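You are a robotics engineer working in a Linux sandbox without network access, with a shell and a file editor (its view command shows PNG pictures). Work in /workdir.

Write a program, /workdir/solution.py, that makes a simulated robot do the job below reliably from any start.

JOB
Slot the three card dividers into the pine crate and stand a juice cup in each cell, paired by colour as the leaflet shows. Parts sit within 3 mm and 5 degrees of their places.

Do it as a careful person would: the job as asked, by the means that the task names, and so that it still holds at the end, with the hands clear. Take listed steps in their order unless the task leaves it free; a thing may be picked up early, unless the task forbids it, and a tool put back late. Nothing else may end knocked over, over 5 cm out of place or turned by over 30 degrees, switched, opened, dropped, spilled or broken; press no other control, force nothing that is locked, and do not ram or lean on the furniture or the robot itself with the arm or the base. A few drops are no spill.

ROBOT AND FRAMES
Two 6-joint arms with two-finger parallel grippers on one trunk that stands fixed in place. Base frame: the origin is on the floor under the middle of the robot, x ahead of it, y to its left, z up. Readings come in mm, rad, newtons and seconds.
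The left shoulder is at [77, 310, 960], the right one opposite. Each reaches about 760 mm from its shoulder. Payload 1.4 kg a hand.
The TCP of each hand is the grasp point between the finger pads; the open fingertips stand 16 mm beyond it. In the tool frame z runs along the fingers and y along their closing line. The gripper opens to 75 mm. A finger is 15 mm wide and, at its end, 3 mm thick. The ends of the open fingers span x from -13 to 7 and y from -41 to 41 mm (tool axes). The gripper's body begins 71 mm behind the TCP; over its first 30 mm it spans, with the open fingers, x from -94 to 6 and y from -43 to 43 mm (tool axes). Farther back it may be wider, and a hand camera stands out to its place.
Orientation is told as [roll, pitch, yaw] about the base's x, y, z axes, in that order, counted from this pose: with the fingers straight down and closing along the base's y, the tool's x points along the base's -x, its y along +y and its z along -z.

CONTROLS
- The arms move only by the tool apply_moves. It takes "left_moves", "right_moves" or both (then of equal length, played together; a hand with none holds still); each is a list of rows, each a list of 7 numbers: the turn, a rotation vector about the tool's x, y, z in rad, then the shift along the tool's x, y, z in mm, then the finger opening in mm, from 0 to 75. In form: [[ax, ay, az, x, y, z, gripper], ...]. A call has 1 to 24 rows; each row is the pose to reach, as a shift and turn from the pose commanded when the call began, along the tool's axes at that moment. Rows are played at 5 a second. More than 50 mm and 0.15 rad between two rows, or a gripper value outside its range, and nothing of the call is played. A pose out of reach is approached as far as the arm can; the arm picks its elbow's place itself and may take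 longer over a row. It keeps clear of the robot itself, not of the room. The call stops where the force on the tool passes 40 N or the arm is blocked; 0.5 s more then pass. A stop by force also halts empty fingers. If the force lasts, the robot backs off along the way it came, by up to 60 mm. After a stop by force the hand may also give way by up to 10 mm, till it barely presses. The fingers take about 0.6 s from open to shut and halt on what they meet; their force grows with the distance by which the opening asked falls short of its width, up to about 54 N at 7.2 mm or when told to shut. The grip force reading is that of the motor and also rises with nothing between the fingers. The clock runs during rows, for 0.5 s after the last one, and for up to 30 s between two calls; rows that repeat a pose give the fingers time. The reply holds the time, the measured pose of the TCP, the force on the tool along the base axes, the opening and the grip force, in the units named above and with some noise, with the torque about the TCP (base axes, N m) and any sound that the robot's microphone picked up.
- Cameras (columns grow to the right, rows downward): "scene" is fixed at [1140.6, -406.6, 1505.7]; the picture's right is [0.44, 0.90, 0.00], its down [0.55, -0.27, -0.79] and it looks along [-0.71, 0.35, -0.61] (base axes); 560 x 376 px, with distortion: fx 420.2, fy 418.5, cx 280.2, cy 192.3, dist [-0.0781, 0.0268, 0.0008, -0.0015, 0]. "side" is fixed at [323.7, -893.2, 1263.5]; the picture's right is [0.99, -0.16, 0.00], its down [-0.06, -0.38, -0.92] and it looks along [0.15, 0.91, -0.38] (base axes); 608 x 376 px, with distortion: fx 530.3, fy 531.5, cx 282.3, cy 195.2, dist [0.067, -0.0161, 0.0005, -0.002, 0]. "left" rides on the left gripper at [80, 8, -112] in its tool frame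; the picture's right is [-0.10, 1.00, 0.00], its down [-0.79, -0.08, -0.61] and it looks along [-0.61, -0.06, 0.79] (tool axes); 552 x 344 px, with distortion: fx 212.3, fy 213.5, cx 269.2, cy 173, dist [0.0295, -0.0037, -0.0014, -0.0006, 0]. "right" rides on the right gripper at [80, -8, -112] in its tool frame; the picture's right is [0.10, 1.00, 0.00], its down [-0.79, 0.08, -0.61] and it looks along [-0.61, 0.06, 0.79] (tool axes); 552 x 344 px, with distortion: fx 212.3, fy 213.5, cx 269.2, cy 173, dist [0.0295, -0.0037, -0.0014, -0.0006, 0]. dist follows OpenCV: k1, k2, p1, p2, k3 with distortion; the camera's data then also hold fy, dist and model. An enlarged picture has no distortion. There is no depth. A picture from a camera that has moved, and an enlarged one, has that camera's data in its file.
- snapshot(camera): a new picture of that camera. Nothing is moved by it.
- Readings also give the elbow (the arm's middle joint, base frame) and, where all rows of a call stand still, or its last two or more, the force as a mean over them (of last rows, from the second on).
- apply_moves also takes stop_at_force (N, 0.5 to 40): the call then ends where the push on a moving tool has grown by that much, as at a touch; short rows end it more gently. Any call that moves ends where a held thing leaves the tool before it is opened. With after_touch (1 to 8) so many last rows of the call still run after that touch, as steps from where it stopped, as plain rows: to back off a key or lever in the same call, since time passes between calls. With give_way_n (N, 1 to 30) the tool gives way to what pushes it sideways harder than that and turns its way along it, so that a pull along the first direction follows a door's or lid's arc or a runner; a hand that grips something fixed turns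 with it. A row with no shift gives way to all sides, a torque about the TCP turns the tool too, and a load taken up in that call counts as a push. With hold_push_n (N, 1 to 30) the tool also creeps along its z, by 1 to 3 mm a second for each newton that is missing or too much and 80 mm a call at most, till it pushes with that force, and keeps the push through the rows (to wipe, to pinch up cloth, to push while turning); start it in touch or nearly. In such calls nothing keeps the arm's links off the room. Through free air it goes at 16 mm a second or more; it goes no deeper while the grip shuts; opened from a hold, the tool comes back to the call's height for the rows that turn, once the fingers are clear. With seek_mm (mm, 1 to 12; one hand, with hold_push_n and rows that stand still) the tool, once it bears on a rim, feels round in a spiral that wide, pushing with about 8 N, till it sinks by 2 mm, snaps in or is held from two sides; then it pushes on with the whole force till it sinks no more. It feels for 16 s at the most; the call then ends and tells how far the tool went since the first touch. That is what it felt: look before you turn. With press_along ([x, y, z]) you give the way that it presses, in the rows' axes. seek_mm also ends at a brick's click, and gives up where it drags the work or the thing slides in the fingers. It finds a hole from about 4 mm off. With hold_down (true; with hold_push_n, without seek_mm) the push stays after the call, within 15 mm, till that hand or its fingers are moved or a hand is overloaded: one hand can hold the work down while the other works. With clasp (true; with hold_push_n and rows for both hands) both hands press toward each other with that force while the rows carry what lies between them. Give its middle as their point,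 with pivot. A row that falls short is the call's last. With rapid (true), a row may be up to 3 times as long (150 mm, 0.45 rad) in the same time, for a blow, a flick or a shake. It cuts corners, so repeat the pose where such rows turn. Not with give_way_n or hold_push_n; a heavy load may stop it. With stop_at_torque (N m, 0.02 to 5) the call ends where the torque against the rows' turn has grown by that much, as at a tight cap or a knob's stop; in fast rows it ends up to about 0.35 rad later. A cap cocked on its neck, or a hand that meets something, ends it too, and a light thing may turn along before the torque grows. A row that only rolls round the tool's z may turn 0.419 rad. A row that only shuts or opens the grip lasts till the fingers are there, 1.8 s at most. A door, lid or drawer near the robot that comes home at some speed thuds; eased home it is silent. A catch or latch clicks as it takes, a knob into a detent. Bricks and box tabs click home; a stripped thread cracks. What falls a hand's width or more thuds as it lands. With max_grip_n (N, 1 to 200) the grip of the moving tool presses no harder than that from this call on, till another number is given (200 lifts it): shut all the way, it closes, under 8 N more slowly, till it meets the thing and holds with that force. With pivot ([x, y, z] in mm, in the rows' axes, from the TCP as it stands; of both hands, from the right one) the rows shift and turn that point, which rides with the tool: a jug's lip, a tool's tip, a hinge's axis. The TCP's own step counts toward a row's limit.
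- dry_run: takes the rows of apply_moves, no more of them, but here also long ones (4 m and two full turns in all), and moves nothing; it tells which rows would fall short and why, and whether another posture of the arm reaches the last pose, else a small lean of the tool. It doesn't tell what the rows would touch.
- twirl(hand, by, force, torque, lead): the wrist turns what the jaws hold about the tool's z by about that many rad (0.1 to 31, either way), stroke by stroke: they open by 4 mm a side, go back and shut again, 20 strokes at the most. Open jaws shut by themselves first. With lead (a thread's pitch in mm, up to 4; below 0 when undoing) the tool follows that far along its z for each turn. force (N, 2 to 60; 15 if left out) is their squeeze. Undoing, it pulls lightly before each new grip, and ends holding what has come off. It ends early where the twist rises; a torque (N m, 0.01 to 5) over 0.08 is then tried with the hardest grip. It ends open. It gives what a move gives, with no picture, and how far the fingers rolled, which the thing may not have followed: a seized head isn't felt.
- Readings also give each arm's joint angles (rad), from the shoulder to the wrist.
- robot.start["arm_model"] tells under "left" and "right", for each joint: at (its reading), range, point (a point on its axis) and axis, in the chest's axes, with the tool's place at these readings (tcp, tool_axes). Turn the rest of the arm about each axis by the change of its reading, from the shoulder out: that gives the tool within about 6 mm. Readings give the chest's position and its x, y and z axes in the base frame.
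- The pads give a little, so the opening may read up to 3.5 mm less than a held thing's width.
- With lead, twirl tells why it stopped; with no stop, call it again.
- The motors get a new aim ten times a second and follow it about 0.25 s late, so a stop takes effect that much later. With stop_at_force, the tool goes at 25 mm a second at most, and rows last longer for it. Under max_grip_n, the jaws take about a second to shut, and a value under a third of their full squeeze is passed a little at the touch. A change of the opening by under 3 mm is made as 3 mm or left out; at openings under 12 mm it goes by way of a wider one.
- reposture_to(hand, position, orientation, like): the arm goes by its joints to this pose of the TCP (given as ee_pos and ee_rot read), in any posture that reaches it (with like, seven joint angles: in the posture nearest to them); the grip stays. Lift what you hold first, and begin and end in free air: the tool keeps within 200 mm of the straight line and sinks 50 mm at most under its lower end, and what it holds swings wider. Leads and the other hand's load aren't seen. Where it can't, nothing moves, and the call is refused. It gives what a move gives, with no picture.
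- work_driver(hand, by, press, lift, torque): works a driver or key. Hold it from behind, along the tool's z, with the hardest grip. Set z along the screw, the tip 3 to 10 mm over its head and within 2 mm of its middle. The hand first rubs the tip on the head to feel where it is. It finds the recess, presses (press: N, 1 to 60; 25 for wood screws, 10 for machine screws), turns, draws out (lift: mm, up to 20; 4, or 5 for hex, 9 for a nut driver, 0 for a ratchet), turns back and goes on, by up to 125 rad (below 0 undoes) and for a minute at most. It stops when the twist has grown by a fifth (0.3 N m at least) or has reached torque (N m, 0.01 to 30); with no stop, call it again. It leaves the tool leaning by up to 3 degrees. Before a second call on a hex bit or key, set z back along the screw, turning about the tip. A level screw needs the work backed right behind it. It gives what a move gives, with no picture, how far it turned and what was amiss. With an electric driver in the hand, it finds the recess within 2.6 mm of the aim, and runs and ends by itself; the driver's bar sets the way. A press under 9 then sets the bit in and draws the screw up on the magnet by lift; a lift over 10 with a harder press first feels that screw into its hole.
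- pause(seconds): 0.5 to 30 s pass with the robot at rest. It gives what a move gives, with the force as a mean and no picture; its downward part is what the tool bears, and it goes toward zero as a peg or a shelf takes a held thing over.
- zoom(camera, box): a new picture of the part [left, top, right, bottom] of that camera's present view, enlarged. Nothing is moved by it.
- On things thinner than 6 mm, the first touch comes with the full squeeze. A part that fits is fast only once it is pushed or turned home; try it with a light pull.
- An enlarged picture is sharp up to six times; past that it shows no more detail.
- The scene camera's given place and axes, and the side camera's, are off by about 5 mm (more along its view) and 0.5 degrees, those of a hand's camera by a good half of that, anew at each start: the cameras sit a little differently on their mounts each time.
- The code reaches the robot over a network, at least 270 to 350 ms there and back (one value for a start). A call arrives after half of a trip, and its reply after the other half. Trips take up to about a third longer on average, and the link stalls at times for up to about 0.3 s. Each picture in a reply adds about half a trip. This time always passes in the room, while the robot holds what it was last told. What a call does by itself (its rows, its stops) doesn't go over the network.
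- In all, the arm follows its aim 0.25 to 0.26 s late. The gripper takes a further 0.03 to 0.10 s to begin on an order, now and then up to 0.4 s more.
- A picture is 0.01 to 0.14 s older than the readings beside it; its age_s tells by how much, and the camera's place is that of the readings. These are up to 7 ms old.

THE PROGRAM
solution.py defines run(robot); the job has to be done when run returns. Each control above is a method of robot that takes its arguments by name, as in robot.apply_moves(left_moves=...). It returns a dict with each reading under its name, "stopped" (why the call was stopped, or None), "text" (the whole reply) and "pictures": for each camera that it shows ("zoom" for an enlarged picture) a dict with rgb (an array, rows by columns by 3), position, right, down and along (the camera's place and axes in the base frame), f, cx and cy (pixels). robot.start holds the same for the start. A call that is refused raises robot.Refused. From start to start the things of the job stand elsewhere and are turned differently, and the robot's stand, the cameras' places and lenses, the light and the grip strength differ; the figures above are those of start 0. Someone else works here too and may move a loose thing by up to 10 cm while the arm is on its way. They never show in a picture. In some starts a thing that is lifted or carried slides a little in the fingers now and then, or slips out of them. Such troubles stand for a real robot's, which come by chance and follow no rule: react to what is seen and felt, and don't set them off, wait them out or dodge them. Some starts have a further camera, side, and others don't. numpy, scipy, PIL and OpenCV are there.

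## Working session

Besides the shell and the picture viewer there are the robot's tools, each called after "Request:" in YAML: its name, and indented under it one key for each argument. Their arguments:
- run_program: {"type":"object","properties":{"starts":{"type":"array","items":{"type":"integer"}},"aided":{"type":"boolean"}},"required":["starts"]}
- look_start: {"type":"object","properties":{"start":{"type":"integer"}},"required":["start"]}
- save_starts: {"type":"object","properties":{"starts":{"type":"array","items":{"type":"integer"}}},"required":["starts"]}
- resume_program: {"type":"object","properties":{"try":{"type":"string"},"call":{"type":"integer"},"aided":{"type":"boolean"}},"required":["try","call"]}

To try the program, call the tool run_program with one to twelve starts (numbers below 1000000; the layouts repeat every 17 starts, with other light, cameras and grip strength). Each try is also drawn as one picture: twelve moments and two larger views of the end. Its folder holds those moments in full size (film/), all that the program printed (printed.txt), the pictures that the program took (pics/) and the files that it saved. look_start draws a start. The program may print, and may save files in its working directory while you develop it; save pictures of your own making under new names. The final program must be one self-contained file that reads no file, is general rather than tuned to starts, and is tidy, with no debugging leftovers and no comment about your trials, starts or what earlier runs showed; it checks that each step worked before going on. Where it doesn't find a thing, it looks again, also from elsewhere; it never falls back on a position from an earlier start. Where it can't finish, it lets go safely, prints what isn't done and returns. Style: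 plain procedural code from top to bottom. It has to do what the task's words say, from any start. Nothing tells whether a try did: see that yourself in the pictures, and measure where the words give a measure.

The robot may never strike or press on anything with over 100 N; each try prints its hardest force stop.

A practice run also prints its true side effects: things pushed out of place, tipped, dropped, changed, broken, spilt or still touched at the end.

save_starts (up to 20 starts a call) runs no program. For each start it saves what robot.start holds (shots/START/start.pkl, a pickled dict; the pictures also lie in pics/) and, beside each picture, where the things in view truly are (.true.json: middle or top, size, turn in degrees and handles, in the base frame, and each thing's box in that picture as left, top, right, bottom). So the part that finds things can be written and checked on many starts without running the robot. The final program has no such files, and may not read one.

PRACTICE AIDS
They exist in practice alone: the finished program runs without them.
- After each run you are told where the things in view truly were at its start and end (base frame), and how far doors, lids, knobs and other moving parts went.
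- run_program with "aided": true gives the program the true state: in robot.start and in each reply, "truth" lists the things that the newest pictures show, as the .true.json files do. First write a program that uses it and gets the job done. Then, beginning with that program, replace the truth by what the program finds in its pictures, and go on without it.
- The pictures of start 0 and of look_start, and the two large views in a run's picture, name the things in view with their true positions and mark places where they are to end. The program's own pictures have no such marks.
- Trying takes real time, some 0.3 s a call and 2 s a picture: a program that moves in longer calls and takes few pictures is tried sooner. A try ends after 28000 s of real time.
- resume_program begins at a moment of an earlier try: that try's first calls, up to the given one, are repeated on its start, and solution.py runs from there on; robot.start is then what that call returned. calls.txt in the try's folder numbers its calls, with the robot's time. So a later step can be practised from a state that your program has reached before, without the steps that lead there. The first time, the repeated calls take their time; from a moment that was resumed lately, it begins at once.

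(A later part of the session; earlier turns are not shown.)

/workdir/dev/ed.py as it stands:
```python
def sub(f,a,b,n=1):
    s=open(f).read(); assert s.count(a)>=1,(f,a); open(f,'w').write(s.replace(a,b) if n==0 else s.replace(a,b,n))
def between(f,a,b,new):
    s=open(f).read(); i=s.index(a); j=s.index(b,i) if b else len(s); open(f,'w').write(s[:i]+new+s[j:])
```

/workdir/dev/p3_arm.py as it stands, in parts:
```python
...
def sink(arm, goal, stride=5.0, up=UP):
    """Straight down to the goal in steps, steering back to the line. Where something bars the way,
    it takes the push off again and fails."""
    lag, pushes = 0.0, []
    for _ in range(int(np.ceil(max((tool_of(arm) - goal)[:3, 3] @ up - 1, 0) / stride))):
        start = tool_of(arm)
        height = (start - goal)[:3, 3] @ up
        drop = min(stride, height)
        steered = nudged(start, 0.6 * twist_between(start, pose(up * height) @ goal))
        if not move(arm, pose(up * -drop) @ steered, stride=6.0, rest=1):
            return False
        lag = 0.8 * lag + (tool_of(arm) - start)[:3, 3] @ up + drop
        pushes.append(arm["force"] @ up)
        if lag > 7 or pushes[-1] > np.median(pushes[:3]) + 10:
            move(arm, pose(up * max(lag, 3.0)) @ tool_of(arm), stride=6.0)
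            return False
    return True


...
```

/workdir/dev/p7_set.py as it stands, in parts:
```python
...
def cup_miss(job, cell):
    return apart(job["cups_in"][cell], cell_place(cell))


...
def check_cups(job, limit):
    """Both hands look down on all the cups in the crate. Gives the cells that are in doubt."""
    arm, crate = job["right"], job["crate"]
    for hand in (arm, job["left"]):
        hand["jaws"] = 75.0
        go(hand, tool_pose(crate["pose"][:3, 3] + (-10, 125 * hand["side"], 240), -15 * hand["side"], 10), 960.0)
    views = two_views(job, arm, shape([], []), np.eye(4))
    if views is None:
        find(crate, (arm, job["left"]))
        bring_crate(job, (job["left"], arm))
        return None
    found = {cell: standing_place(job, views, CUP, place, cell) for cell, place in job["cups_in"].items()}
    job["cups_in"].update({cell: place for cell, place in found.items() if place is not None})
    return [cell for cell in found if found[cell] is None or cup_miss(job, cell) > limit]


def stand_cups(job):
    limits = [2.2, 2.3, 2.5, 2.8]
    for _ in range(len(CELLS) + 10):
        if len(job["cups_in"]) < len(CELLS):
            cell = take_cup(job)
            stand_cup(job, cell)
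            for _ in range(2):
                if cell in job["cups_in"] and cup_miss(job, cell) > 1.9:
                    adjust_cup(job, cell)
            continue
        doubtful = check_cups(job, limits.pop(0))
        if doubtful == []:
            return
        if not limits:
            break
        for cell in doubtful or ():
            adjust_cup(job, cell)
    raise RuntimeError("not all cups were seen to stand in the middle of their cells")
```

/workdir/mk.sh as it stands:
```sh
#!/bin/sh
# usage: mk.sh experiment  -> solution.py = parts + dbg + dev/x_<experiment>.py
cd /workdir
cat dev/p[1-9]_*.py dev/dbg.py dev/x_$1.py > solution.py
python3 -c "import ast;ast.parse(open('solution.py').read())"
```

```bash
cd /workdir && grep -E 'inspect' runs/018_start30/log.txt | tail -12 | cut -c1-28 | tr '\n' ' '; echo; for p in "29 c100" "35 c73"; do set -- $p; grep -v '^      f\|sight' runs/018_start$1/log.txt | grep -B14 "^withdraw $2" | cut -c1-130; done; grep -v '^      f' runs/018_start37/log.txt | grep -B8 -A14 'sink c509' | cut -c1-140
```

```text
  inspect (-69.0,35.3,6.0 r[   inspect (69.6,35.1,6.0 r[    inspect (0.8,35.2,6.0 r[     inspect (-68.0,-34.2,6.0 r   inspect (70.3,-35.2,6.0 r[   inspect (-1.4,-35.0,6.0 r[   inspect (-68.8,34.9,6.0 r[   inspect (69.5,35.1,6.0 r[    inspect (0.2,35.2,6.0 r[     inspect (-68.0,-34.1,6.0 r   inspect (71.0,-35.2,6.0 r[   inspect (-1.4,-34.8,6.0 r[ 
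  jaws left 40.0 -> 39.8 c55 grip 0.1 F[-0.1  0.1 -0.3]
slide done True
    home c61 True miss[ 0.2  0.2  0.1  0.1 -1.1 -0. ] reach18
    home c62 True miss[ 0.1  0.  -0.1 -1.6  0.5  0.4] reach18
    sink c67 True miss[ 1.6 -0.2  3.1] F[-5.2 -0.3 -0.5]
    home c73 True miss[ 0.1 -0.  -0.1  0.1  0.3 -0.3] reach26
  jaws left 0.0 -> 2.5 c74 grip 19.8 F[-1.8  0.4  0.9]
insert_card c75 [0] t=246
  gauge (-9.2,0.5,74.0 r[-0.  -0.6 -0.1]) grip(11.1,4.5,56.6 r[   0.2 -167.3    0.3]) F[-0.4 -0.8  0.4] op2.5
lower_card c82 [0] t=299
    home c91 True miss[ 0.1  0.  -0.   1.5 -1.   2.6] reach101
  gauge (0.6,0.9,57.7 r[-0.1 -0.2  0. ]) grip(11.0,4.4,56.9 r[   0.2 -167.5    0.3]) F[-2.   2.4 -1.4] op2.5
    sink c98 True miss[ 0.4 -1.4  3.1] F[-0.6 -1.3  4. ]
  gauge (-3.4,0.0,42.5 r[0.1 5.7 0.2]) grip(16.4,4.2,54.6 r[  -0.1 -161.6    0.1]) F[-0.6 -1.3  4. ] op2.5
withdraw c100 85.0 holds True
fit_card c29 [0] t=113
take_card c29 [] t=113
    home c36 True miss[ 0.3  0.2 -0.3  0.2 -1.8  1. ] reach65
    home c38 True miss[ 0.1 -0.2 -0.   1.1 -0.5 -0.4] reach64
    sink c43 True miss[0.8 0.2 2.1] F[-0.5 -0.4  0.5]
    home c46 True miss[-0.1 -0.2  0.3 -1.2  0.6  0.4] reach73
  jaws left 0.0 -> 2.3 c47 grip 24.9 F[-0.1  0.   3. ]
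insert_card c48 [0] t=174
  gauge (-0.5,1.0,80.3 r[ 0.3  0.5 -0.1]) grip(11.9,0.5,52.5 r[  -0.8 -165.8    0.1]) F[ 0.6 -0.2  1.3] op2.3
lower_card c55 [0] t=222
    home c64 True miss[-0.1  0.1  0.2 -0.1 -0.2  0.2] reach130
  gauge (0.5,-0.7,55.9 r[ 0.  -0.2  0. ]) grip(11.6,0.5,52.4 r[  -0.9 -166.1    0.1]) F[ 0.1 -1.1  0.2] op2.3
    sink c71 True miss[-1.  -1.2  0.6] F[-1.5 -0.6  5.1]
  gauge (-5.0,-2.1,40.3 r[-0.3  6.9  0.8]) grip(17.8,0.4,49.5 r[  -1.8 -159.     0.3]) F[-1.5 -0.6  5.1] op2.6
withdraw c73 85.0 holds True
    sight left crate OK (332,14,740 y-87.7) tool(281,230,980 h-65 t27) slant[-1.4  1.8 -0. ] lift4.4
  inspect (-0.5,34.9,6.0 r[  0.   0. 135.])
take_cup c497 [] t=1776
  plan ('orange', -1) (653,-108,746 y0.0) [ 7.5 17.9 45. ]
    sight right orange cup OK (667,-111,746 y18.2) tool(645,-110,896 h18 t44) slant[ 1.8 -1.2 -0. ] lift0.2
    home c503 True miss[ 0.1  0.4 -0.2  1.8  0.1 -1.3] reach18
    sight right orange cup OK (666,-110,746 y18.2) tool(663,-113,861 h18 t45) slant[ 1.8 -0.9 -0. ] lift0.9
    home c507 True miss[ 0.2  0.2  0.  -0.4 -0.4  1.1] reach20
    sink c509 False miss[ 3.4  0.4 38.9] F[-4.5 -1.1 -1.2]
  jaws right 70.0 -> 69.7 c510 grip 0.1 F[-5.1 -1.5  0.1]
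  cups y(675,-191)1.46 o(656,-103)1.37 of 6
  cups y(675,-189)1.64 o(651,-104)1.57 of 2
  plan ('orange', -1) (651,-104,746 y0.0) [ 7.5 18.3 45. ]
    sight right orange cup OK (665,-108,746 y19.1) tool(648,-107,902 h18 t46) slant[ 1.7 -1.4 -0. ] lift1.5
    home c523 True miss[ 0.1  0.1  0.3 -1.1  0.8 -2. ] reach18
    sight right orange cup OK (666,-110,746 y19.1) tool(660,-110,856 h19 t44) slant[ 1.8 -0.4 -0. ] lift-0.8
    home c525 True miss[ 0.1 -0.4  0.1 -0.9 -1.   0.2] reach22
    sink c530 True miss[-0.2 -0.9  5. ] F[-3.7 -1.3  0.8]
    sight right orange cup OK (666,-111,746 y19.1) tool(660,-114,833 h19 t45) slant[ 1.7 -0.8  0. ] lift0.9
    home c532 True miss[-0.   0.1  0.  -0.8 -0.4 -1. ] reach27
  jaws right 0.0 -> 50.2 c533 grip 12.1 F[-0.1  0.5  0.2]
stand_cup c534 [('orange', -1)] t=1877
    sight right crate OK (343,14,740 y-84.4) tool(312,-62,926 h51 t46) slant[ 1.4 -1.1  0. ] lift2.0
```

```bash
cd /workdir && grep -v '^      f\|home' runs/018_start37/log.txt | sed -n '/STOP 102/,/fit_card.*\[2\]/p' | cut -c1-150
```

```text
   !! STOP 102 stopped in row 19 (left hand): the held thing left the tool; the comma [334.8, 118.9, 900.4] [243.2, -238.4, 977.4] 0.0 75.1 
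regain_crate c102 [] t=409
withdraw c102 105.0 holds False
recover_card c103 [1] t=412
    sight left crate OK (333,17,740 y-88.0) tool(350,187,970 h-73 t4) slant[-0.9  1.2 -0. ] lift0.6
    sight left crate OK (326,14,740 y-88.1) tool(316,125,972 h17 t5) slant[-1.1  1.5  0. ] lift2.2
    sight left crate OK (329,16,740 y-88.0) tool(320,163,969 h-28 t5) slant[-0.9  1.5  0. ] lift1.7
   spot_card merit 0.69 (366.6,202.2,740.8 r[ 1.   0.4 46.4])
   spot_card merit 0.69 (366.7,202.3,740.5 r[ 1.   0.4 46.4])
   spot_card merit 0.68 (366.7,202.2,739.8 r[ 1.   0.6 46.3])
search_card crate lean 1 mid [367.  201.9 771.5] truth []
  plan_face 10.0 (366.7,202.3,740.5 r[ 1.   0.4 46.4]) grip(-36,0,56 h0 t15)
    sight left card OK (361.2,201.6,740.8 r[ 1.5  0.2 46.5]) tool(344,174,872 h47 t15) slant[-0.9  1.5  0. ] lift1.7
    sight left card OK (360.8,199.8,740.9 r[ 1.5  0.3 46.3]) tool(338,174,831 h47 t16) slant[-0.9  1.5  0. ] lift1.7
    sink c126 True miss[-1.3  0.6 -0.8] F[-1.3  0.8  1.6]
    sight left card OK (361.1,200.1,740.8 r[ 1.5  0.4 46.4]) tool(336,173,796 h46 t16) slant[-0.9  1.5  0. ] lift1.7
  jaws left 0.0 -> 2.4 c129 grip 20.3 F[-1.3 -0.5  1.1]
withdraw c129 100.0 holds True
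   !! STOP 130 stopped in row 21 (left hand): the held thing left the tool; the comma [339.0, 172.1, 892.2] [264.8, -229.4, 1047.3] 0.0 75.1 
insert_card c130 [1] t=532
recover_card c131 [1] t=535
    sight left crate OK (328,17,740 y-87.7) tool(340,245,971 h-64 t5) slant[-1.   1.8  0. ] lift2.3
    sight left crate OK (323,14,740 y-88.1) tool(318,176,970 h26 t5) slant[-1.3  1.6  0. ] lift2.6
    sight left crate OK (327,17,740 y-87.9) tool(316,216,970 h-18 t5) slant[-0.9  1.5 -0. ] lift2.7
   spot_card merit 0.74 (360.2,199.1,740.6 r[ 1.  -0.1 46.2])
   spot_card merit 0.74 (360.2,199.4,741.4 r[ 1.1 -0.4 46.3])
   spot_card merit 0.75 (360.1,199.0,740.6 r[ 0.9  0.2 46.1])
search_card crate lean 1 mid [360.4 198.6 771.6] truth []
  plan_face 10.0 (360.1,199.0,740.6 r[ 0.9  0.2 46.1]) grip(-36,0,56 h0 t15)
    sight left card OK (357.4,195.7,741.6 r[ 1.1  0.2 45.9]) tool(337,170,872 h46 t15) slant[-0.9  1.5 -0. ] lift2.7
    sight left card OK (357.4,195.0,741.5 r[ 1.2  0.1 45.9]) tool(334,169,832 h46 t15) slant[-0.9  1.5 -0. ] lift2.7
    sink c151 True miss[ 0.8  0.1 -0.4] F[-0.8  0.3  1.3]
    sight left card OK (358.2,196.0,741.7 r[ 1.3  0.2 46.1]) tool(334,168,797 h46 t16) slant[-0.9  1.5 -0. ] lift2.7
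  jaws left 0.0 -> 2.7 c153 grip 17.3 F[-0.8  0.   0.1]
withdraw c153 100.0 holds True
insert_card c154 [1] t=647
    sight left crate OK (333,10,740 y-88.1) tool(291,-19,887 h2 t15) slant[-1.   1.1  0. ] lift-0.3
    sight right crate OK (333,18,740 y-83.7) tool(248,-239,981 h70 t27) slant[ 0.8 -1.  -0. ] lift2.8
  gauge (23.4,-8.8,92.3 r[-0.1  0.  90.2]) grip(-19.2,3.3,62.1 r[   0.1 -164.6    0. ]) F[0.2 0.7 0.5] op2.7
    sight left crate OK (335,10,740 y-88.0) tool(300,-30,887 h2 t15) slant[-1.   1.1  0. ] lift-0.6
    sight right crate OK (333,18,740 y-83.7) tool(248,-239,981 h70 t27) slant[ 0.8 -1.  -0. ] lift2.8
  gauge (36.1,-1.2,91.9 r[-0.3 -0.2 89.7]) grip(-19.4,3.2,62.0 r[   0.  -164.5   -0.1]) F[-1.9  2.2 -1.5] op2.7
lower_card c164 [1] t=697
    sight left crate OK (336,11,740 y-87.7) tool(302,-30,867 h2 t15) slant[-1.1  1.2 -0. ] lift-1.5
    sight right crate OK (333,18,740 y-83.6) tool(248,-239,981 h70 t27) slant[ 0.8 -1.   0. ] lift2.7
  gauge (36.8,-1.3,72.1 r[-0.4  0.1 89.5]) grip(-19.3,2.9,61.8 r[   0.2 -164.4   -0.4]) F[-1.   0.  -1.3] op2.7
    sight left crate OK (335,10,740 y-88.0) tool(302,-28,867 h3 t16) slant[-1.   1.2  0. ] lift-1.6
    sight right crate OK (333,18,740 y-83.7) tool(248,-239,981 h70 t27) slant[ 0.8 -1.  -0. ] lift2.7
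  gauge (33.3,0.9,72.8 r[ 0.1 -0.1 90.3]) grip(-19.2,2.8,61.7 r[   0.3 -164.4   -0.6]) F[ 0.5 -1.7 -0.3] op2.7
    sink c185 True miss[ 0.7 -0.1  4.4] F[0.5 0.7 0.5]
    sight left crate OK (334,9,740 y-88.1) tool(301,-29,851 h2 t16) slant[-0.9  1.1 -0. ] lift-0.4
    sight right crate OK (333,18,740 y-83.6) tool(248,-239,980 h70 t27) slant[ 0.8 -1.1 -0. ] lift2.7
  gauge (34.4,0.9,57.0 r[ 0.  -0.4 90.2]) grip(-19.2,2.6,61.6 r[   0.4 -164.5   -0.8]) F[-0.1  0.2  0.5] op2.7
    sink c201 True miss[0.2 0.  0. ] F[-2.1  3.7  1.3]
    sight left crate OK (335,10,740 y-87.9) tool(300,-30,801 h2 t15) slant[-1.2  1.2  0. ] lift-0.4
    sight right crate OK (333,18,740 y-83.7) tool(248,-239,981 h70 t27) slant[ 0.7 -1.1  0. ] lift3.0
  gauge (36.0,-0.8,7.0 r[-0.2 -0.3 89.7]) grip(-19.4,2.4,61.5 r[   0.3 -164.7   -0.9]) F[-2.1  3.7  1.3] op2.7
  jaws left 24.0 -> 23.5 c204 grip 0.0 F[-1.8  2.8  1.3]
    sight left crate OK (334,9,740 y-88.1) tool(300,-31,841 h2 t15) slant[-1.1  1.3 -0. ] lift-1.3
    sight right crate OK (333,18,740 y-83.7) tool(248,-239,981 h70 t27) slant[ 0.8 -1.1  0. ] lift3.1
  inspect (34.7,-0.6,6.7 r[ 0.3  0.5 90. ])
fit_card c207 [2] t=843
```

View /workdir/runs/018_start37/film.png

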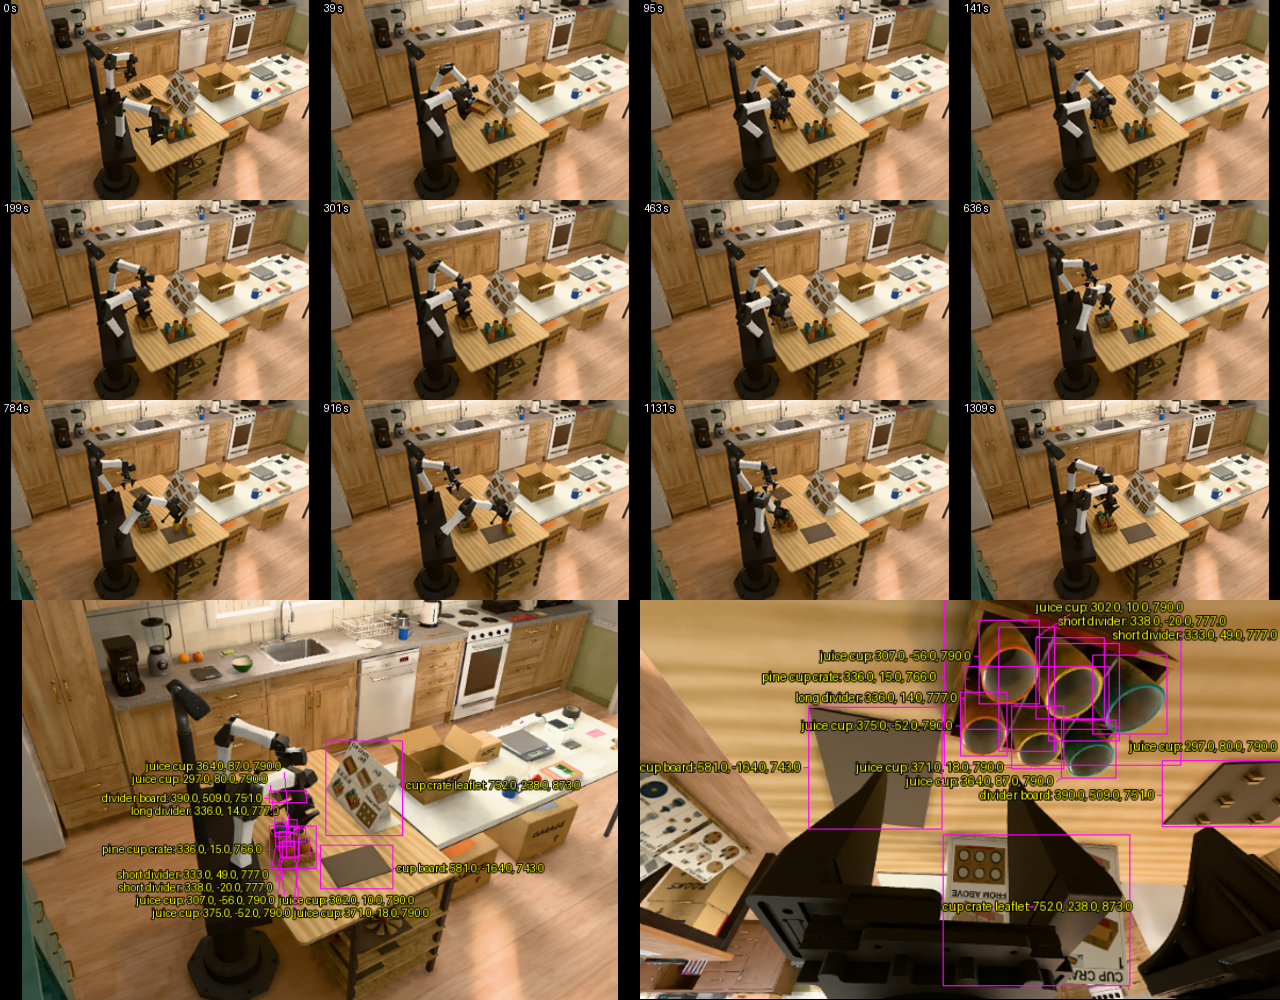

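```bash
cd /workdir && rm -rf dev_v18 && mkdir dev_v18 && cp dev/p[1-9]_*.py dev_v18/ && rm -rf v/ds && cd dev && python3 - <<'E'
from ed import *
sub('p7_set.py','(-10, 125 * hand["side"], 240), -15 * hand["side"], 10)','(-20, 125 * hand["side"], 240), -15 * hand["side"], 8)')
sub('p7_set.py','limits = [2.2, 2.3, 2.5, 2.8]','limits = [2.0, 2.1, 2.3, 2.8]')
sub('p7_set.py','cup_miss(job, cell) > 1.9','cup_miss(job, cell) > 1.7')
sub('p3_arm.py','if lag > 7 or','if lag > stride + 3.5 or')
E
cd .. && ./mk.sh lose
```

```text
(no output)
```

Request:
run_program:
  starts: [0,3,13,14,1,6,7,9,10,12]
  aided: true

```text
start 0: the program ran to its end; ended at 970 s after 472 calls; force stops 0; side effects: none; picture: runs/019_start0/film.png
truly, at the start (base frame, mm): pine cup crate middle [556.0, 158.0, 766.0], turned -100.0 degrees; long divider middle [521.0, 455.0, 777.0], turned -70.0 degrees; short divider middle [408.0, 414.0, 777.0], turned -70.0 degrees; short divider middle [464.0, 435.0, 777.0], turned -70.0 degrees; juice cup middle [543.0, -272.0, 790.0], turned -90.0 degrees; juice cup middle [458.0, -184.0, 790.0], turned -90.0 degrees; juice cup middle [629.0, -272.0, 790.0], turned -90.0 degrees; juice cup middle [544.0, -184.0, 790.0], turned -90.0 degrees; juice cup middle [457.0, -272.0, 790.0], turned -90.0 degrees; juice cup middle [630.0, -184.0, 790.0], turned -90.0 degrees; divider board middle [464.0, 435.0, 751.0], turned -70.0 degrees
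truly, at the end (base frame, mm): pine cup crate middle [335.0, 1.0, 766.0], turned -90.0 degrees; long divider middle [335.0, 1.0, 777.0], turned -90.0 degrees; short divider middle [335.0, -33.0, 777.0], turned 0.0 degrees; short divider middle [335.0, 36.0, 777.0], turned -180.0 degrees; juice cup middle [543.0, -272.0, 790.0], turned -90.0 degrees; juice cup middle [458.0, -184.0, 790.0], turned -90.0 degrees; juice cup middle [629.0, -272.0, 790.0], turned -90.0 degrees; juice cup middle [544.0, -184.0, 790.0], turned -90.0 degrees; juice cup middle [457.0, -272.0, 790.0], turned -90.0 degrees; juice cup middle [630.0, -184.0, 790.0], turned -90.0 degrees; divider board middle [455.0, 440.0, 751.0], turned -70.0 degrees; cup board middle [544.0, -228.0, 743.0], turned -90.0 degrees

start 3: the program ran to its end; ended at 1014 s after 557 calls; force stops 0; side effects: none; picture: runs/019_start3/film.png
truly, at the start (base frame, mm): pine cup crate middle [512.0, 209.0, 766.0], turned -50.0 degrees; long divider middle [447.0, 532.0, 777.0], turned -68.0 degrees; short divider middle [336.0, 487.0, 777.0], turned -68.0 degrees; short divider middle [392.0, 510.0, 777.0], turned -68.0 degrees; juice cup middle [587.0, -208.0, 790.0], turned -82.0 degrees; juice cup middle [490.0, -132.0, 790.0], turned -82.0 degrees; juice cup middle [673.0, -196.0, 790.0], turned -82.0 degrees; juice cup middle [575.0, -121.0, 790.0], turned -82.0 degrees; juice cup middle [502.0, -219.0, 790.0], turned -82.0 degrees; juice cup middle [661.0, -109.0, 790.0], turned -82.0 degrees; divider board middle [392.0, 510.0, 751.0], turned -68.0 degrees
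truly, at the end (base frame, mm): pine cup crate middle [323.0, 7.0, 766.0], turned -86.0 degrees; long divider middle [323.0, 7.0, 777.0], turned 94.0 degrees; short divider middle [326.0, -27.0, 777.0], turned -176.0 degrees; short divider middle [320.0, 41.0, 777.0], turned 4.0 degrees; juice cup middle [587.0, -208.0, 790.0], turned -82.0 degrees; juice cup middle [490.0, -132.0, 790.0], turned -82.0 degrees; juice cup middle [673.0, -196.0, 790.0], turned -82.0 degrees; juice cup middle [575.0, -121.0, 790.0], turned -82.0 degrees; juice cup middle [502.0, -219.0, 790.0], turned -82.0 degrees; juice cup middle [661.0, -109.0, 790.0], turned -82.0 degrees; divider board middle [394.0, 511.0, 751.0], turned -68.0 degrees

start 13: the program ran to its end; ended at 1068 s after 538 calls; force stops 0; side effects: none; picture: runs/019_start13/film.png
truly, at the start (base frame, mm): pine cup crate middle [552.0, 188.0, 766.0], turned -86.0 degrees; long divider middle [516.0, 471.0, 777.0], turned -90.0 degrees; short divider middle [396.0, 471.0, 777.0], turned -90.0 degrees; short divider middle [456.0, 471.0, 777.0], turned -90.0 degrees; juice cup middle [553.0, -266.0, 790.0], turned -79.0 degrees; juice cup middle [452.0, -196.0, 790.0], turned -79.0 degrees; juice cup middle [638.0, -250.0, 790.0], turned -79.0 degrees; juice cup middle [537.0, -180.0, 790.0], turned -79.0 degrees; juice cup middle [469.0, -283.0, 790.0], turned -79.0 degrees; juice cup middle [621.0, -164.0, 790.0], turned -79.0 degrees; divider board middle [456.0, 471.0, 751.0], turned -90.0 degrees; cup board middle [545.0, -223.0, 743.0], turned -79.0 degrees
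truly, at the end (base frame, mm): pine cup crate middle [345.0, 18.0, 766.0], turned -84.0 degrees; long divider middle [345.0, 18.0, 777.0], turned -84.0 degrees; short divider middle [342.0, 52.0, 777.0], turned 6.0 degrees; short divider middle [349.0, -16.0, 777.0], turned -174.0 degrees; juice cup middle [553.0, -266.0, 790.0], turned -79.0 degrees; juice cup middle [452.0, -196.0, 790.0], turned -79.0 degrees; juice cup middle [638.0, -250.0, 790.0], turned -79.0 degrees; juice cup middle [537.0, -180.0, 790.0], turned -79.0 degrees; juice cup middle [469.0, -283.0, 790.0], turned -79.0 degrees; juice cup middle [621.0, -164.0, 790.0], turned -79.0 degrees; divider board middle [459.0, 475.0, 751.0], turned -91.0 degrees; cup board middle [545.0, -223.0, 743.0], turned -79.0 degrees

start 14: the program ran to its end; ended at 808 s after 428 calls; force stops 0; side effects: none; picture: runs/019_start14/film.png
truly, at the start (base frame, mm): pine cup crate middle [532.0, -113.0, 766.0], turned -100.0 degrees; long divider middle [642.0, 283.0, 777.0], turned -99.0 degrees; short divider middle [523.0, 302.0, 777.0], turned -99.0 degrees; short divider middle [583.0, 292.0, 777.0], turned -99.0 degrees; juice cup middle [442.0, -439.0, 790.0], turned -103.0 degrees; juice cup middle [378.0, -333.0, 790.0], turned -103.0 degrees; juice cup middle [525.0, -458.0, 790.0], turned -103.0 degrees; juice cup middle [461.0, -353.0, 790.0], turned -103.0 degrees; juice cup middle [358.0, -419.0, 790.0], turned -103.0 degrees; juice cup middle [545.0, -372.0, 790.0], turned -103.0 degrees; cup board middle [451.0, -396.0, 743.0], turned -103.0 degrees
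truly, at the end (base frame, mm): pine cup crate middle [351.0, 1.0, 766.0], turned -88.0 degrees; long divider middle [351.0, 1.0, 777.0], turned 92.0 degrees; short divider middle [349.0, 36.0, 777.0], turned -178.0 degrees; short divider middle [352.0, -34.0, 777.0], turned 2.0 degrees; juice cup middle [442.0, -439.0, 790.0], turned -103.0 degrees; juice cup middle [378.0, -333.0, 790.0], turned -103.0 degrees; juice cup middle [525.0, -458.0, 790.0], turned -103.0 degrees; juice cup middle [461.0, -353.0, 790.0], turned -103.0 degrees; juice cup middle [358.0, -419.0, 790.0], turned -103.0 degrees; juice cup middle [545.0, -372.0, 790.0], turned -103.0 degrees; divider board middle [572.0, 288.0, 751.0], turned -100.0 degrees; cup board middle [451.0, -396.0, 743.0], turned -103.0 degrees

start 1: the program ran to its end; ended at 909 s after 451 calls; force stops 0; side effects: none; picture: runs/019_start1/film.png
truly, at the start (base frame, mm): pine cup crate middle [526.0, 204.0, 766.0], turned -62.0 degrees; long divider middle [473.0, 473.0, 777.0], turned -72.0 degrees; short divider middle [359.0, 436.0, 777.0], turned -72.0 degrees; short divider middle [416.0, 454.0, 777.0], turned -72.0 degrees; juice cup middle [577.0, -231.0, 790.0], turned -87.0 degrees; juice cup middle [487.0, -148.0, 790.0], turned -87.0 degrees; juice cup middle [663.0, -227.0, 790.0], turned -87.0 degrees; juice cup middle [573.0, -143.0, 790.0], turned -87.0 degrees; juice cup middle [491.0, -235.0, 790.0], turned -87.0 degrees; juice cup middle [659.0, -139.0, 790.0], turned -87.0 degrees; divider board middle [416.0, 454.0, 751.0], turned -72.0 degrees
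truly, at the end (base frame, mm): pine cup crate middle [342.0, 12.0, 766.0], turned -89.0 degrees; long divider middle [342.0, 13.0, 777.0], turned -89.0 degrees; short divider middle [342.0, 47.0, 777.0], turned 0.0 degrees; short divider middle [342.0, -23.0, 777.0], turned 1.0 degrees; juice cup middle [577.0, -231.0, 790.0], turned -87.0 degrees; juice cup middle [487.0, -148.0, 790.0], turned -87.0 degrees; juice cup middle [663.0, -227.0, 790.0], turned -87.0 degrees; juice cup middle [573.0, -143.0, 790.0], turned -87.0 degrees; juice cup middle [491.0, -235.0, 790.0], turned -87.0 degrees; juice cup middle [659.0, -139.0, 790.0], turned -87.0 degrees; divider board middle [408.0, 451.0, 751.0], turned -72.0 degrees; cup board middle [575.0, -187.0, 743.0], turned -87.0 degrees

start 6: the program ran to its end; ended at 951 s after 484 calls; force stops 0; side effects: none; picture: runs/019_start6/film.png
truly, at the start (base frame, mm): pine cup crate middle [577.0, -134.0, 766.0], turned -101.0 degrees; long divider middle [633.0, 231.0, 777.0], turned -93.0 degrees; short divider middle [513.0, 236.0, 777.0], turned -93.0 degrees; short divider middle [573.0, 233.0, 777.0], turned -93.0 degrees; juice cup middle [449.0, -458.0, 790.0], turned -106.0 degrees; juice cup middle [391.0, -349.0, 790.0], turned -106.0 degrees; juice cup middle [531.0, -482.0, 790.0], turned -106.0 degrees; juice cup middle [473.0, -373.0, 790.0], turned -106.0 degrees; juice cup middle [366.0, -434.0, 790.0], turned -106.0 degrees; juice cup middle [556.0, -397.0, 790.0], turned -106.0 degrees; cup board middle [461.0, -415.0, 743.0], turned -106.0 degrees
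truly, at the end (base frame, mm): pine cup crate middle [350.0, 5.0, 766.0], turned -87.0 degrees; long divider middle [350.0, 5.0, 777.0], turned -87.0 degrees; short divider middle [352.0, -29.0, 777.0], turned 3.0 degrees; short divider middle [348.0, 39.0, 777.0], turned 3.0 degrees; juice cup middle [449.0, -458.0, 790.0], turned -106.0 degrees; juice cup middle [391.0, -349.0, 790.0], turned -106.0 degrees; juice cup middle [531.0, -482.0, 790.0], turned -106.0 degrees; juice cup middle [473.0, -373.0, 790.0], turned -106.0 degrees; juice cup middle [366.0, -434.0, 790.0], turned -106.0 degrees; juice cup middle [556.0, -397.0, 790.0], turned -106.0 degrees; divider board middle [567.0, 254.0, 751.0], turned -94.0 degrees; cup board middle [461.0, -415.0, 743.0], turned -106.0 degrees

start 7: the program ran to its end; ended at 988 s after 508 calls; force stops 0; side effects: none; picture: runs/019_start7/film.png
truly, at the start (base frame, mm): pine cup crate middle [536.0, -57.0, 766.0], turned -85.0 degrees; long divider middle [590.0, 317.0, 777.0], turned -93.0 degrees; short divider middle [470.0, 324.0, 777.0], turned -93.0 degrees; short divider middle [530.0, 320.0, 777.0], turned -93.0 degrees; juice cup middle [485.0, -378.0, 790.0], turned -109.0 degrees; juice cup middle [431.0, -267.0, 790.0], turned -109.0 degrees; juice cup middle [566.0, -406.0, 790.0], turned -109.0 degrees; juice cup middle [513.0, -295.0, 790.0], turned -109.0 degrees; juice cup middle [403.0, -351.0, 790.0], turned -109.0 degrees; juice cup middle [594.0, -322.0, 790.0], turned -109.0 degrees; divider board middle [530.0, 320.0, 751.0], turned -93.0 degrees; cup board middle [499.0, -337.0, 743.0], turned -109.0 degrees
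truly, at the end (base frame, mm): pine cup crate middle [352.0, 9.0, 766.0], turned -88.0 degrees; long divider middle [353.0, 8.0, 777.0], turned -88.0 degrees; short divider middle [354.0, -26.0, 777.0], turned -178.0 degrees; short divider middle [351.0, 43.0, 777.0], turned -178.0 degrees; juice cup middle [485.0, -378.0, 790.0], turned -109.0 degrees; juice cup middle [431.0, -267.0, 790.0], turned -109.0 degrees; juice cup middle [566.0, -406.0, 790.0], turned -109.0 degrees; juice cup middle [513.0, -295.0, 790.0], turned -109.0 degrees; juice cup middle [403.0, -351.0, 790.0], turned -109.0 degrees; juice cup middle [594.0, -322.0, 790.0], turned -109.0 degrees; divider board middle [515.0, 321.0, 751.0], turned -92.0 degrees; cup board middle [499.0, -337.0, 743.0], turned -109.0 degrees

start 9: the program ran to its end; ended at 682 s after 356 calls; force stops 0; side effects: none; picture: runs/019_start9/film.png
truly, at the start (base frame, mm): pine cup crate middle [514.0, 232.0, 766.0], turned -74.0 degrees; long divider middle [479.0, 541.0, 777.0], turned -64.0 degrees; short divider middle [371.0, 489.0, 777.0], turned -64.0 degrees; short divider middle [425.0, 515.0, 777.0], turned -64.0 degrees; juice cup middle [586.0, -191.0, 790.0], turned -78.0 degrees; juice cup middle [483.0, -123.0, 790.0], turned -78.0 degrees; juice cup middle [670.0, -172.0, 790.0], turned -78.0 degrees; juice cup middle [567.0, -105.0, 790.0], turned -78.0 degrees; juice cup middle [502.0, -209.0, 790.0], turned -78.0 degrees; juice cup middle [651.0, -86.0, 790.0], turned -78.0 degrees; divider board middle [425.0, 515.0, 751.0], turned -64.0 degrees
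truly, at the end (base frame, mm): pine cup crate middle [319.0, 15.0, 766.0], turned -89.0 degrees; long divider middle [320.0, 15.0, 777.0], turned 91.0 degrees; short divider middle [320.0, 50.0, 777.0], turned 0.0 degrees; short divider middle [321.0, -19.0, 777.0], turned 1.0 degrees; juice cup middle [586.0, -191.0, 790.0], turned -78.0 degrees; juice cup middle [483.0, -123.0, 790.0], turned -78.0 degrees; juice cup middle [670.0, -172.0, 790.0], turned -78.0 degrees; juice cup middle [567.0, -105.0, 790.0], turned -78.0 degrees; juice cup middle [502.0, -209.0, 790.0], turned -78.0 degrees; juice cup middle [651.0, -86.0, 790.0], turned -78.0 degrees; divider board middle [425.0, 516.0, 751.0], turned -65.0 degrees; cup board middle [576.0, -148.0, 743.0], turned -78.0 degrees

start 10: the program ran to its end; ended at 1030 s after 475 calls; force stops 0; side effects: none; picture: runs/019_start10/film.png
truly, at the start (base frame, mm): pine cup crate middle [537.0, 145.0, 766.0], turned -72.0 degrees; long divider middle [479.0, 514.0, 777.0], turned -74.0 degrees; short divider middle [363.0, 482.0, 777.0], turned -74.0 degrees; short divider middle [421.0, 498.0, 777.0], turned -74.0 degrees; juice cup middle [547.0, -200.0, 790.0], turned -89.0 degrees; juice cup middle [460.0, -114.0, 790.0], turned -89.0 degrees; juice cup middle [633.0, -199.0, 790.0], turned -89.0 degrees; juice cup middle [546.0, -112.0, 790.0], turned -89.0 degrees; juice cup middle [461.0, -202.0, 790.0], turned -89.0 degrees; juice cup middle [632.0, -111.0, 790.0], turned -89.0 degrees; divider board middle [421.0, 498.0, 751.0], turned -74.0 degrees
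truly, at the end (base frame, mm): pine cup crate middle [307.0, -5.0, 766.0], turned -87.0 degrees; long divider middle [307.0, -4.0, 777.0], turned 93.0 degrees; short divider middle [305.0, 30.0, 777.0], turned 3.0 degrees; short divider middle [309.0, -39.0, 777.0], turned -177.0 degrees; juice cup middle [547.0, -200.0, 790.0], turned -89.0 degrees; juice cup middle [460.0, -114.0, 790.0], turned -89.0 degrees; juice cup middle [633.0, -199.0, 790.0], turned -89.0 degrees; juice cup middle [546.0, -112.0, 790.0], turned -89.0 degrees; juice cup middle [461.0, -202.0, 790.0], turned -89.0 degrees; juice cup middle [632.0, -111.0, 790.0], turned -89.0 degrees; divider board middle [423.0, 499.0, 751.0], turned -75.0 degrees; cup board middle [547.0, -156.0, 743.0], turned -89.0 degrees

start 12: the program ran to its end; ended at 802 s after 416 calls; force stops 0; side effects: none; picture: runs/019_start12/film.png
truly, at the start (base frame, mm): pine cup crate middle [579.0, 40.0, 766.0], turned -102.0 degrees; long divider middle [622.0, 284.0, 777.0], turned -125.0 degrees; short divider middle [524.0, 352.0, 777.0], turned -125.0 degrees; short divider middle [573.0, 318.0, 777.0], turned -125.0 degrees; juice cup middle [449.0, -413.0, 790.0], turned -104.0 degrees; juice cup middle [386.0, -307.0, 790.0], turned -104.0 degrees; juice cup middle [532.0, -434.0, 790.0], turned -104.0 degrees; juice cup middle [470.0, -328.0, 790.0], turned -104.0 degrees; juice cup middle [365.0, -393.0, 790.0], turned -104.0 degrees; juice cup middle [553.0, -348.0, 790.0], turned -104.0 degrees; divider board middle [573.0, 318.0, 751.0], turned -125.0 degrees; cup board middle [459.0, -371.0, 743.0], turned -104.0 degrees
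truly, at the end (base frame, mm): pine cup crate middle [353.0, 8.0, 766.0], turned -90.0 degrees; long divider middle [353.0, 8.0, 777.0], turned -90.0 degrees; short divider middle [353.0, 42.0, 777.0], turned 180.0 degrees; short divider middle [353.0, -27.0, 777.0], turned 180.0 degrees; juice cup middle [449.0, -413.0, 790.0], turned -104.0 degrees; juice cup middle [386.0, -307.0, 790.0], turned -104.0 degrees; juice cup middle [532.0, -434.0, 790.0], turned -104.0 degrees; juice cup middle [470.0, -328.0, 790.0], turned -104.0 degrees; juice cup middle [365.0, -393.0, 790.0], turned -104.0 degrees; juice cup middle [553.0, -348.0, 790.0], turned -104.0 degrees; cup board middle [459.0, -371.0, 743.0], turned -104.0 degrees; divider board middle [567.0, 315.0, 751.0], turned -125.0 degrees
```

```bash
cd /workdir && cat build.sh && ./build.sh final && python3 lint.py solution.py | grep -v shadows; wc solution.py; ls dev runs | head -80
```

```text
#!/bin/sh
cd /workdir
if [ "$1" = final ]; then cat dev/p[1-9]_*.py > solution.py; else cat dev/p[1-9]_*.py dev/dbg.py > solution.py; fi
python3 -m pyflakes solution.py 2>/dev/null; python3 -c "import ast;ast.parse(open('solution.py').read())"
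unused top: ['run']
long lines: [] lines 1895
 1895 11001 88410 solution.py
dev:
base0.py
cal.py
cal2.py
cal3.py
cal4.py
cal5.py
dbg.py
ds.py
e1.py
e2.py
e3.py
e4.py
e5.py
ed.py
l_drop.py
lay.py
p1_geom.py
p2_vis.py
p3_arm.py
p4_find.py
p5_look.py
p6_work.py
p7_set.py
p8_lost.py
p9_run.py
s_gain.py
s_rec.py
s_rel.py
s_true.py
t_cup.py
t_cup2.py
t_cup3.py
t_drop.py
t_find.py
t_graze.py
t_long.py
t_off.py
t_pick.py
t_plan.py
t_reach.py
t_sc.py
t_x.py
tools.py
truth017.txt
truth018.txt
tv.py
vis0.py
x_drops.py
x_look9.py
x_lose.py
x_pinch0.py
x_pinch9.py

runs:
002_start15
003_start15
004_start0
005_start15
006_start0
006_start1
006_start2
006_start3
006_start4
006_start5
006_start6
006_start7
007_start0
007_start4
008_start0
009_start1
009_start10
009_start16
009_start2
010_start11
010_start12
010_start13
010_start14
010_start15
010_start2
```

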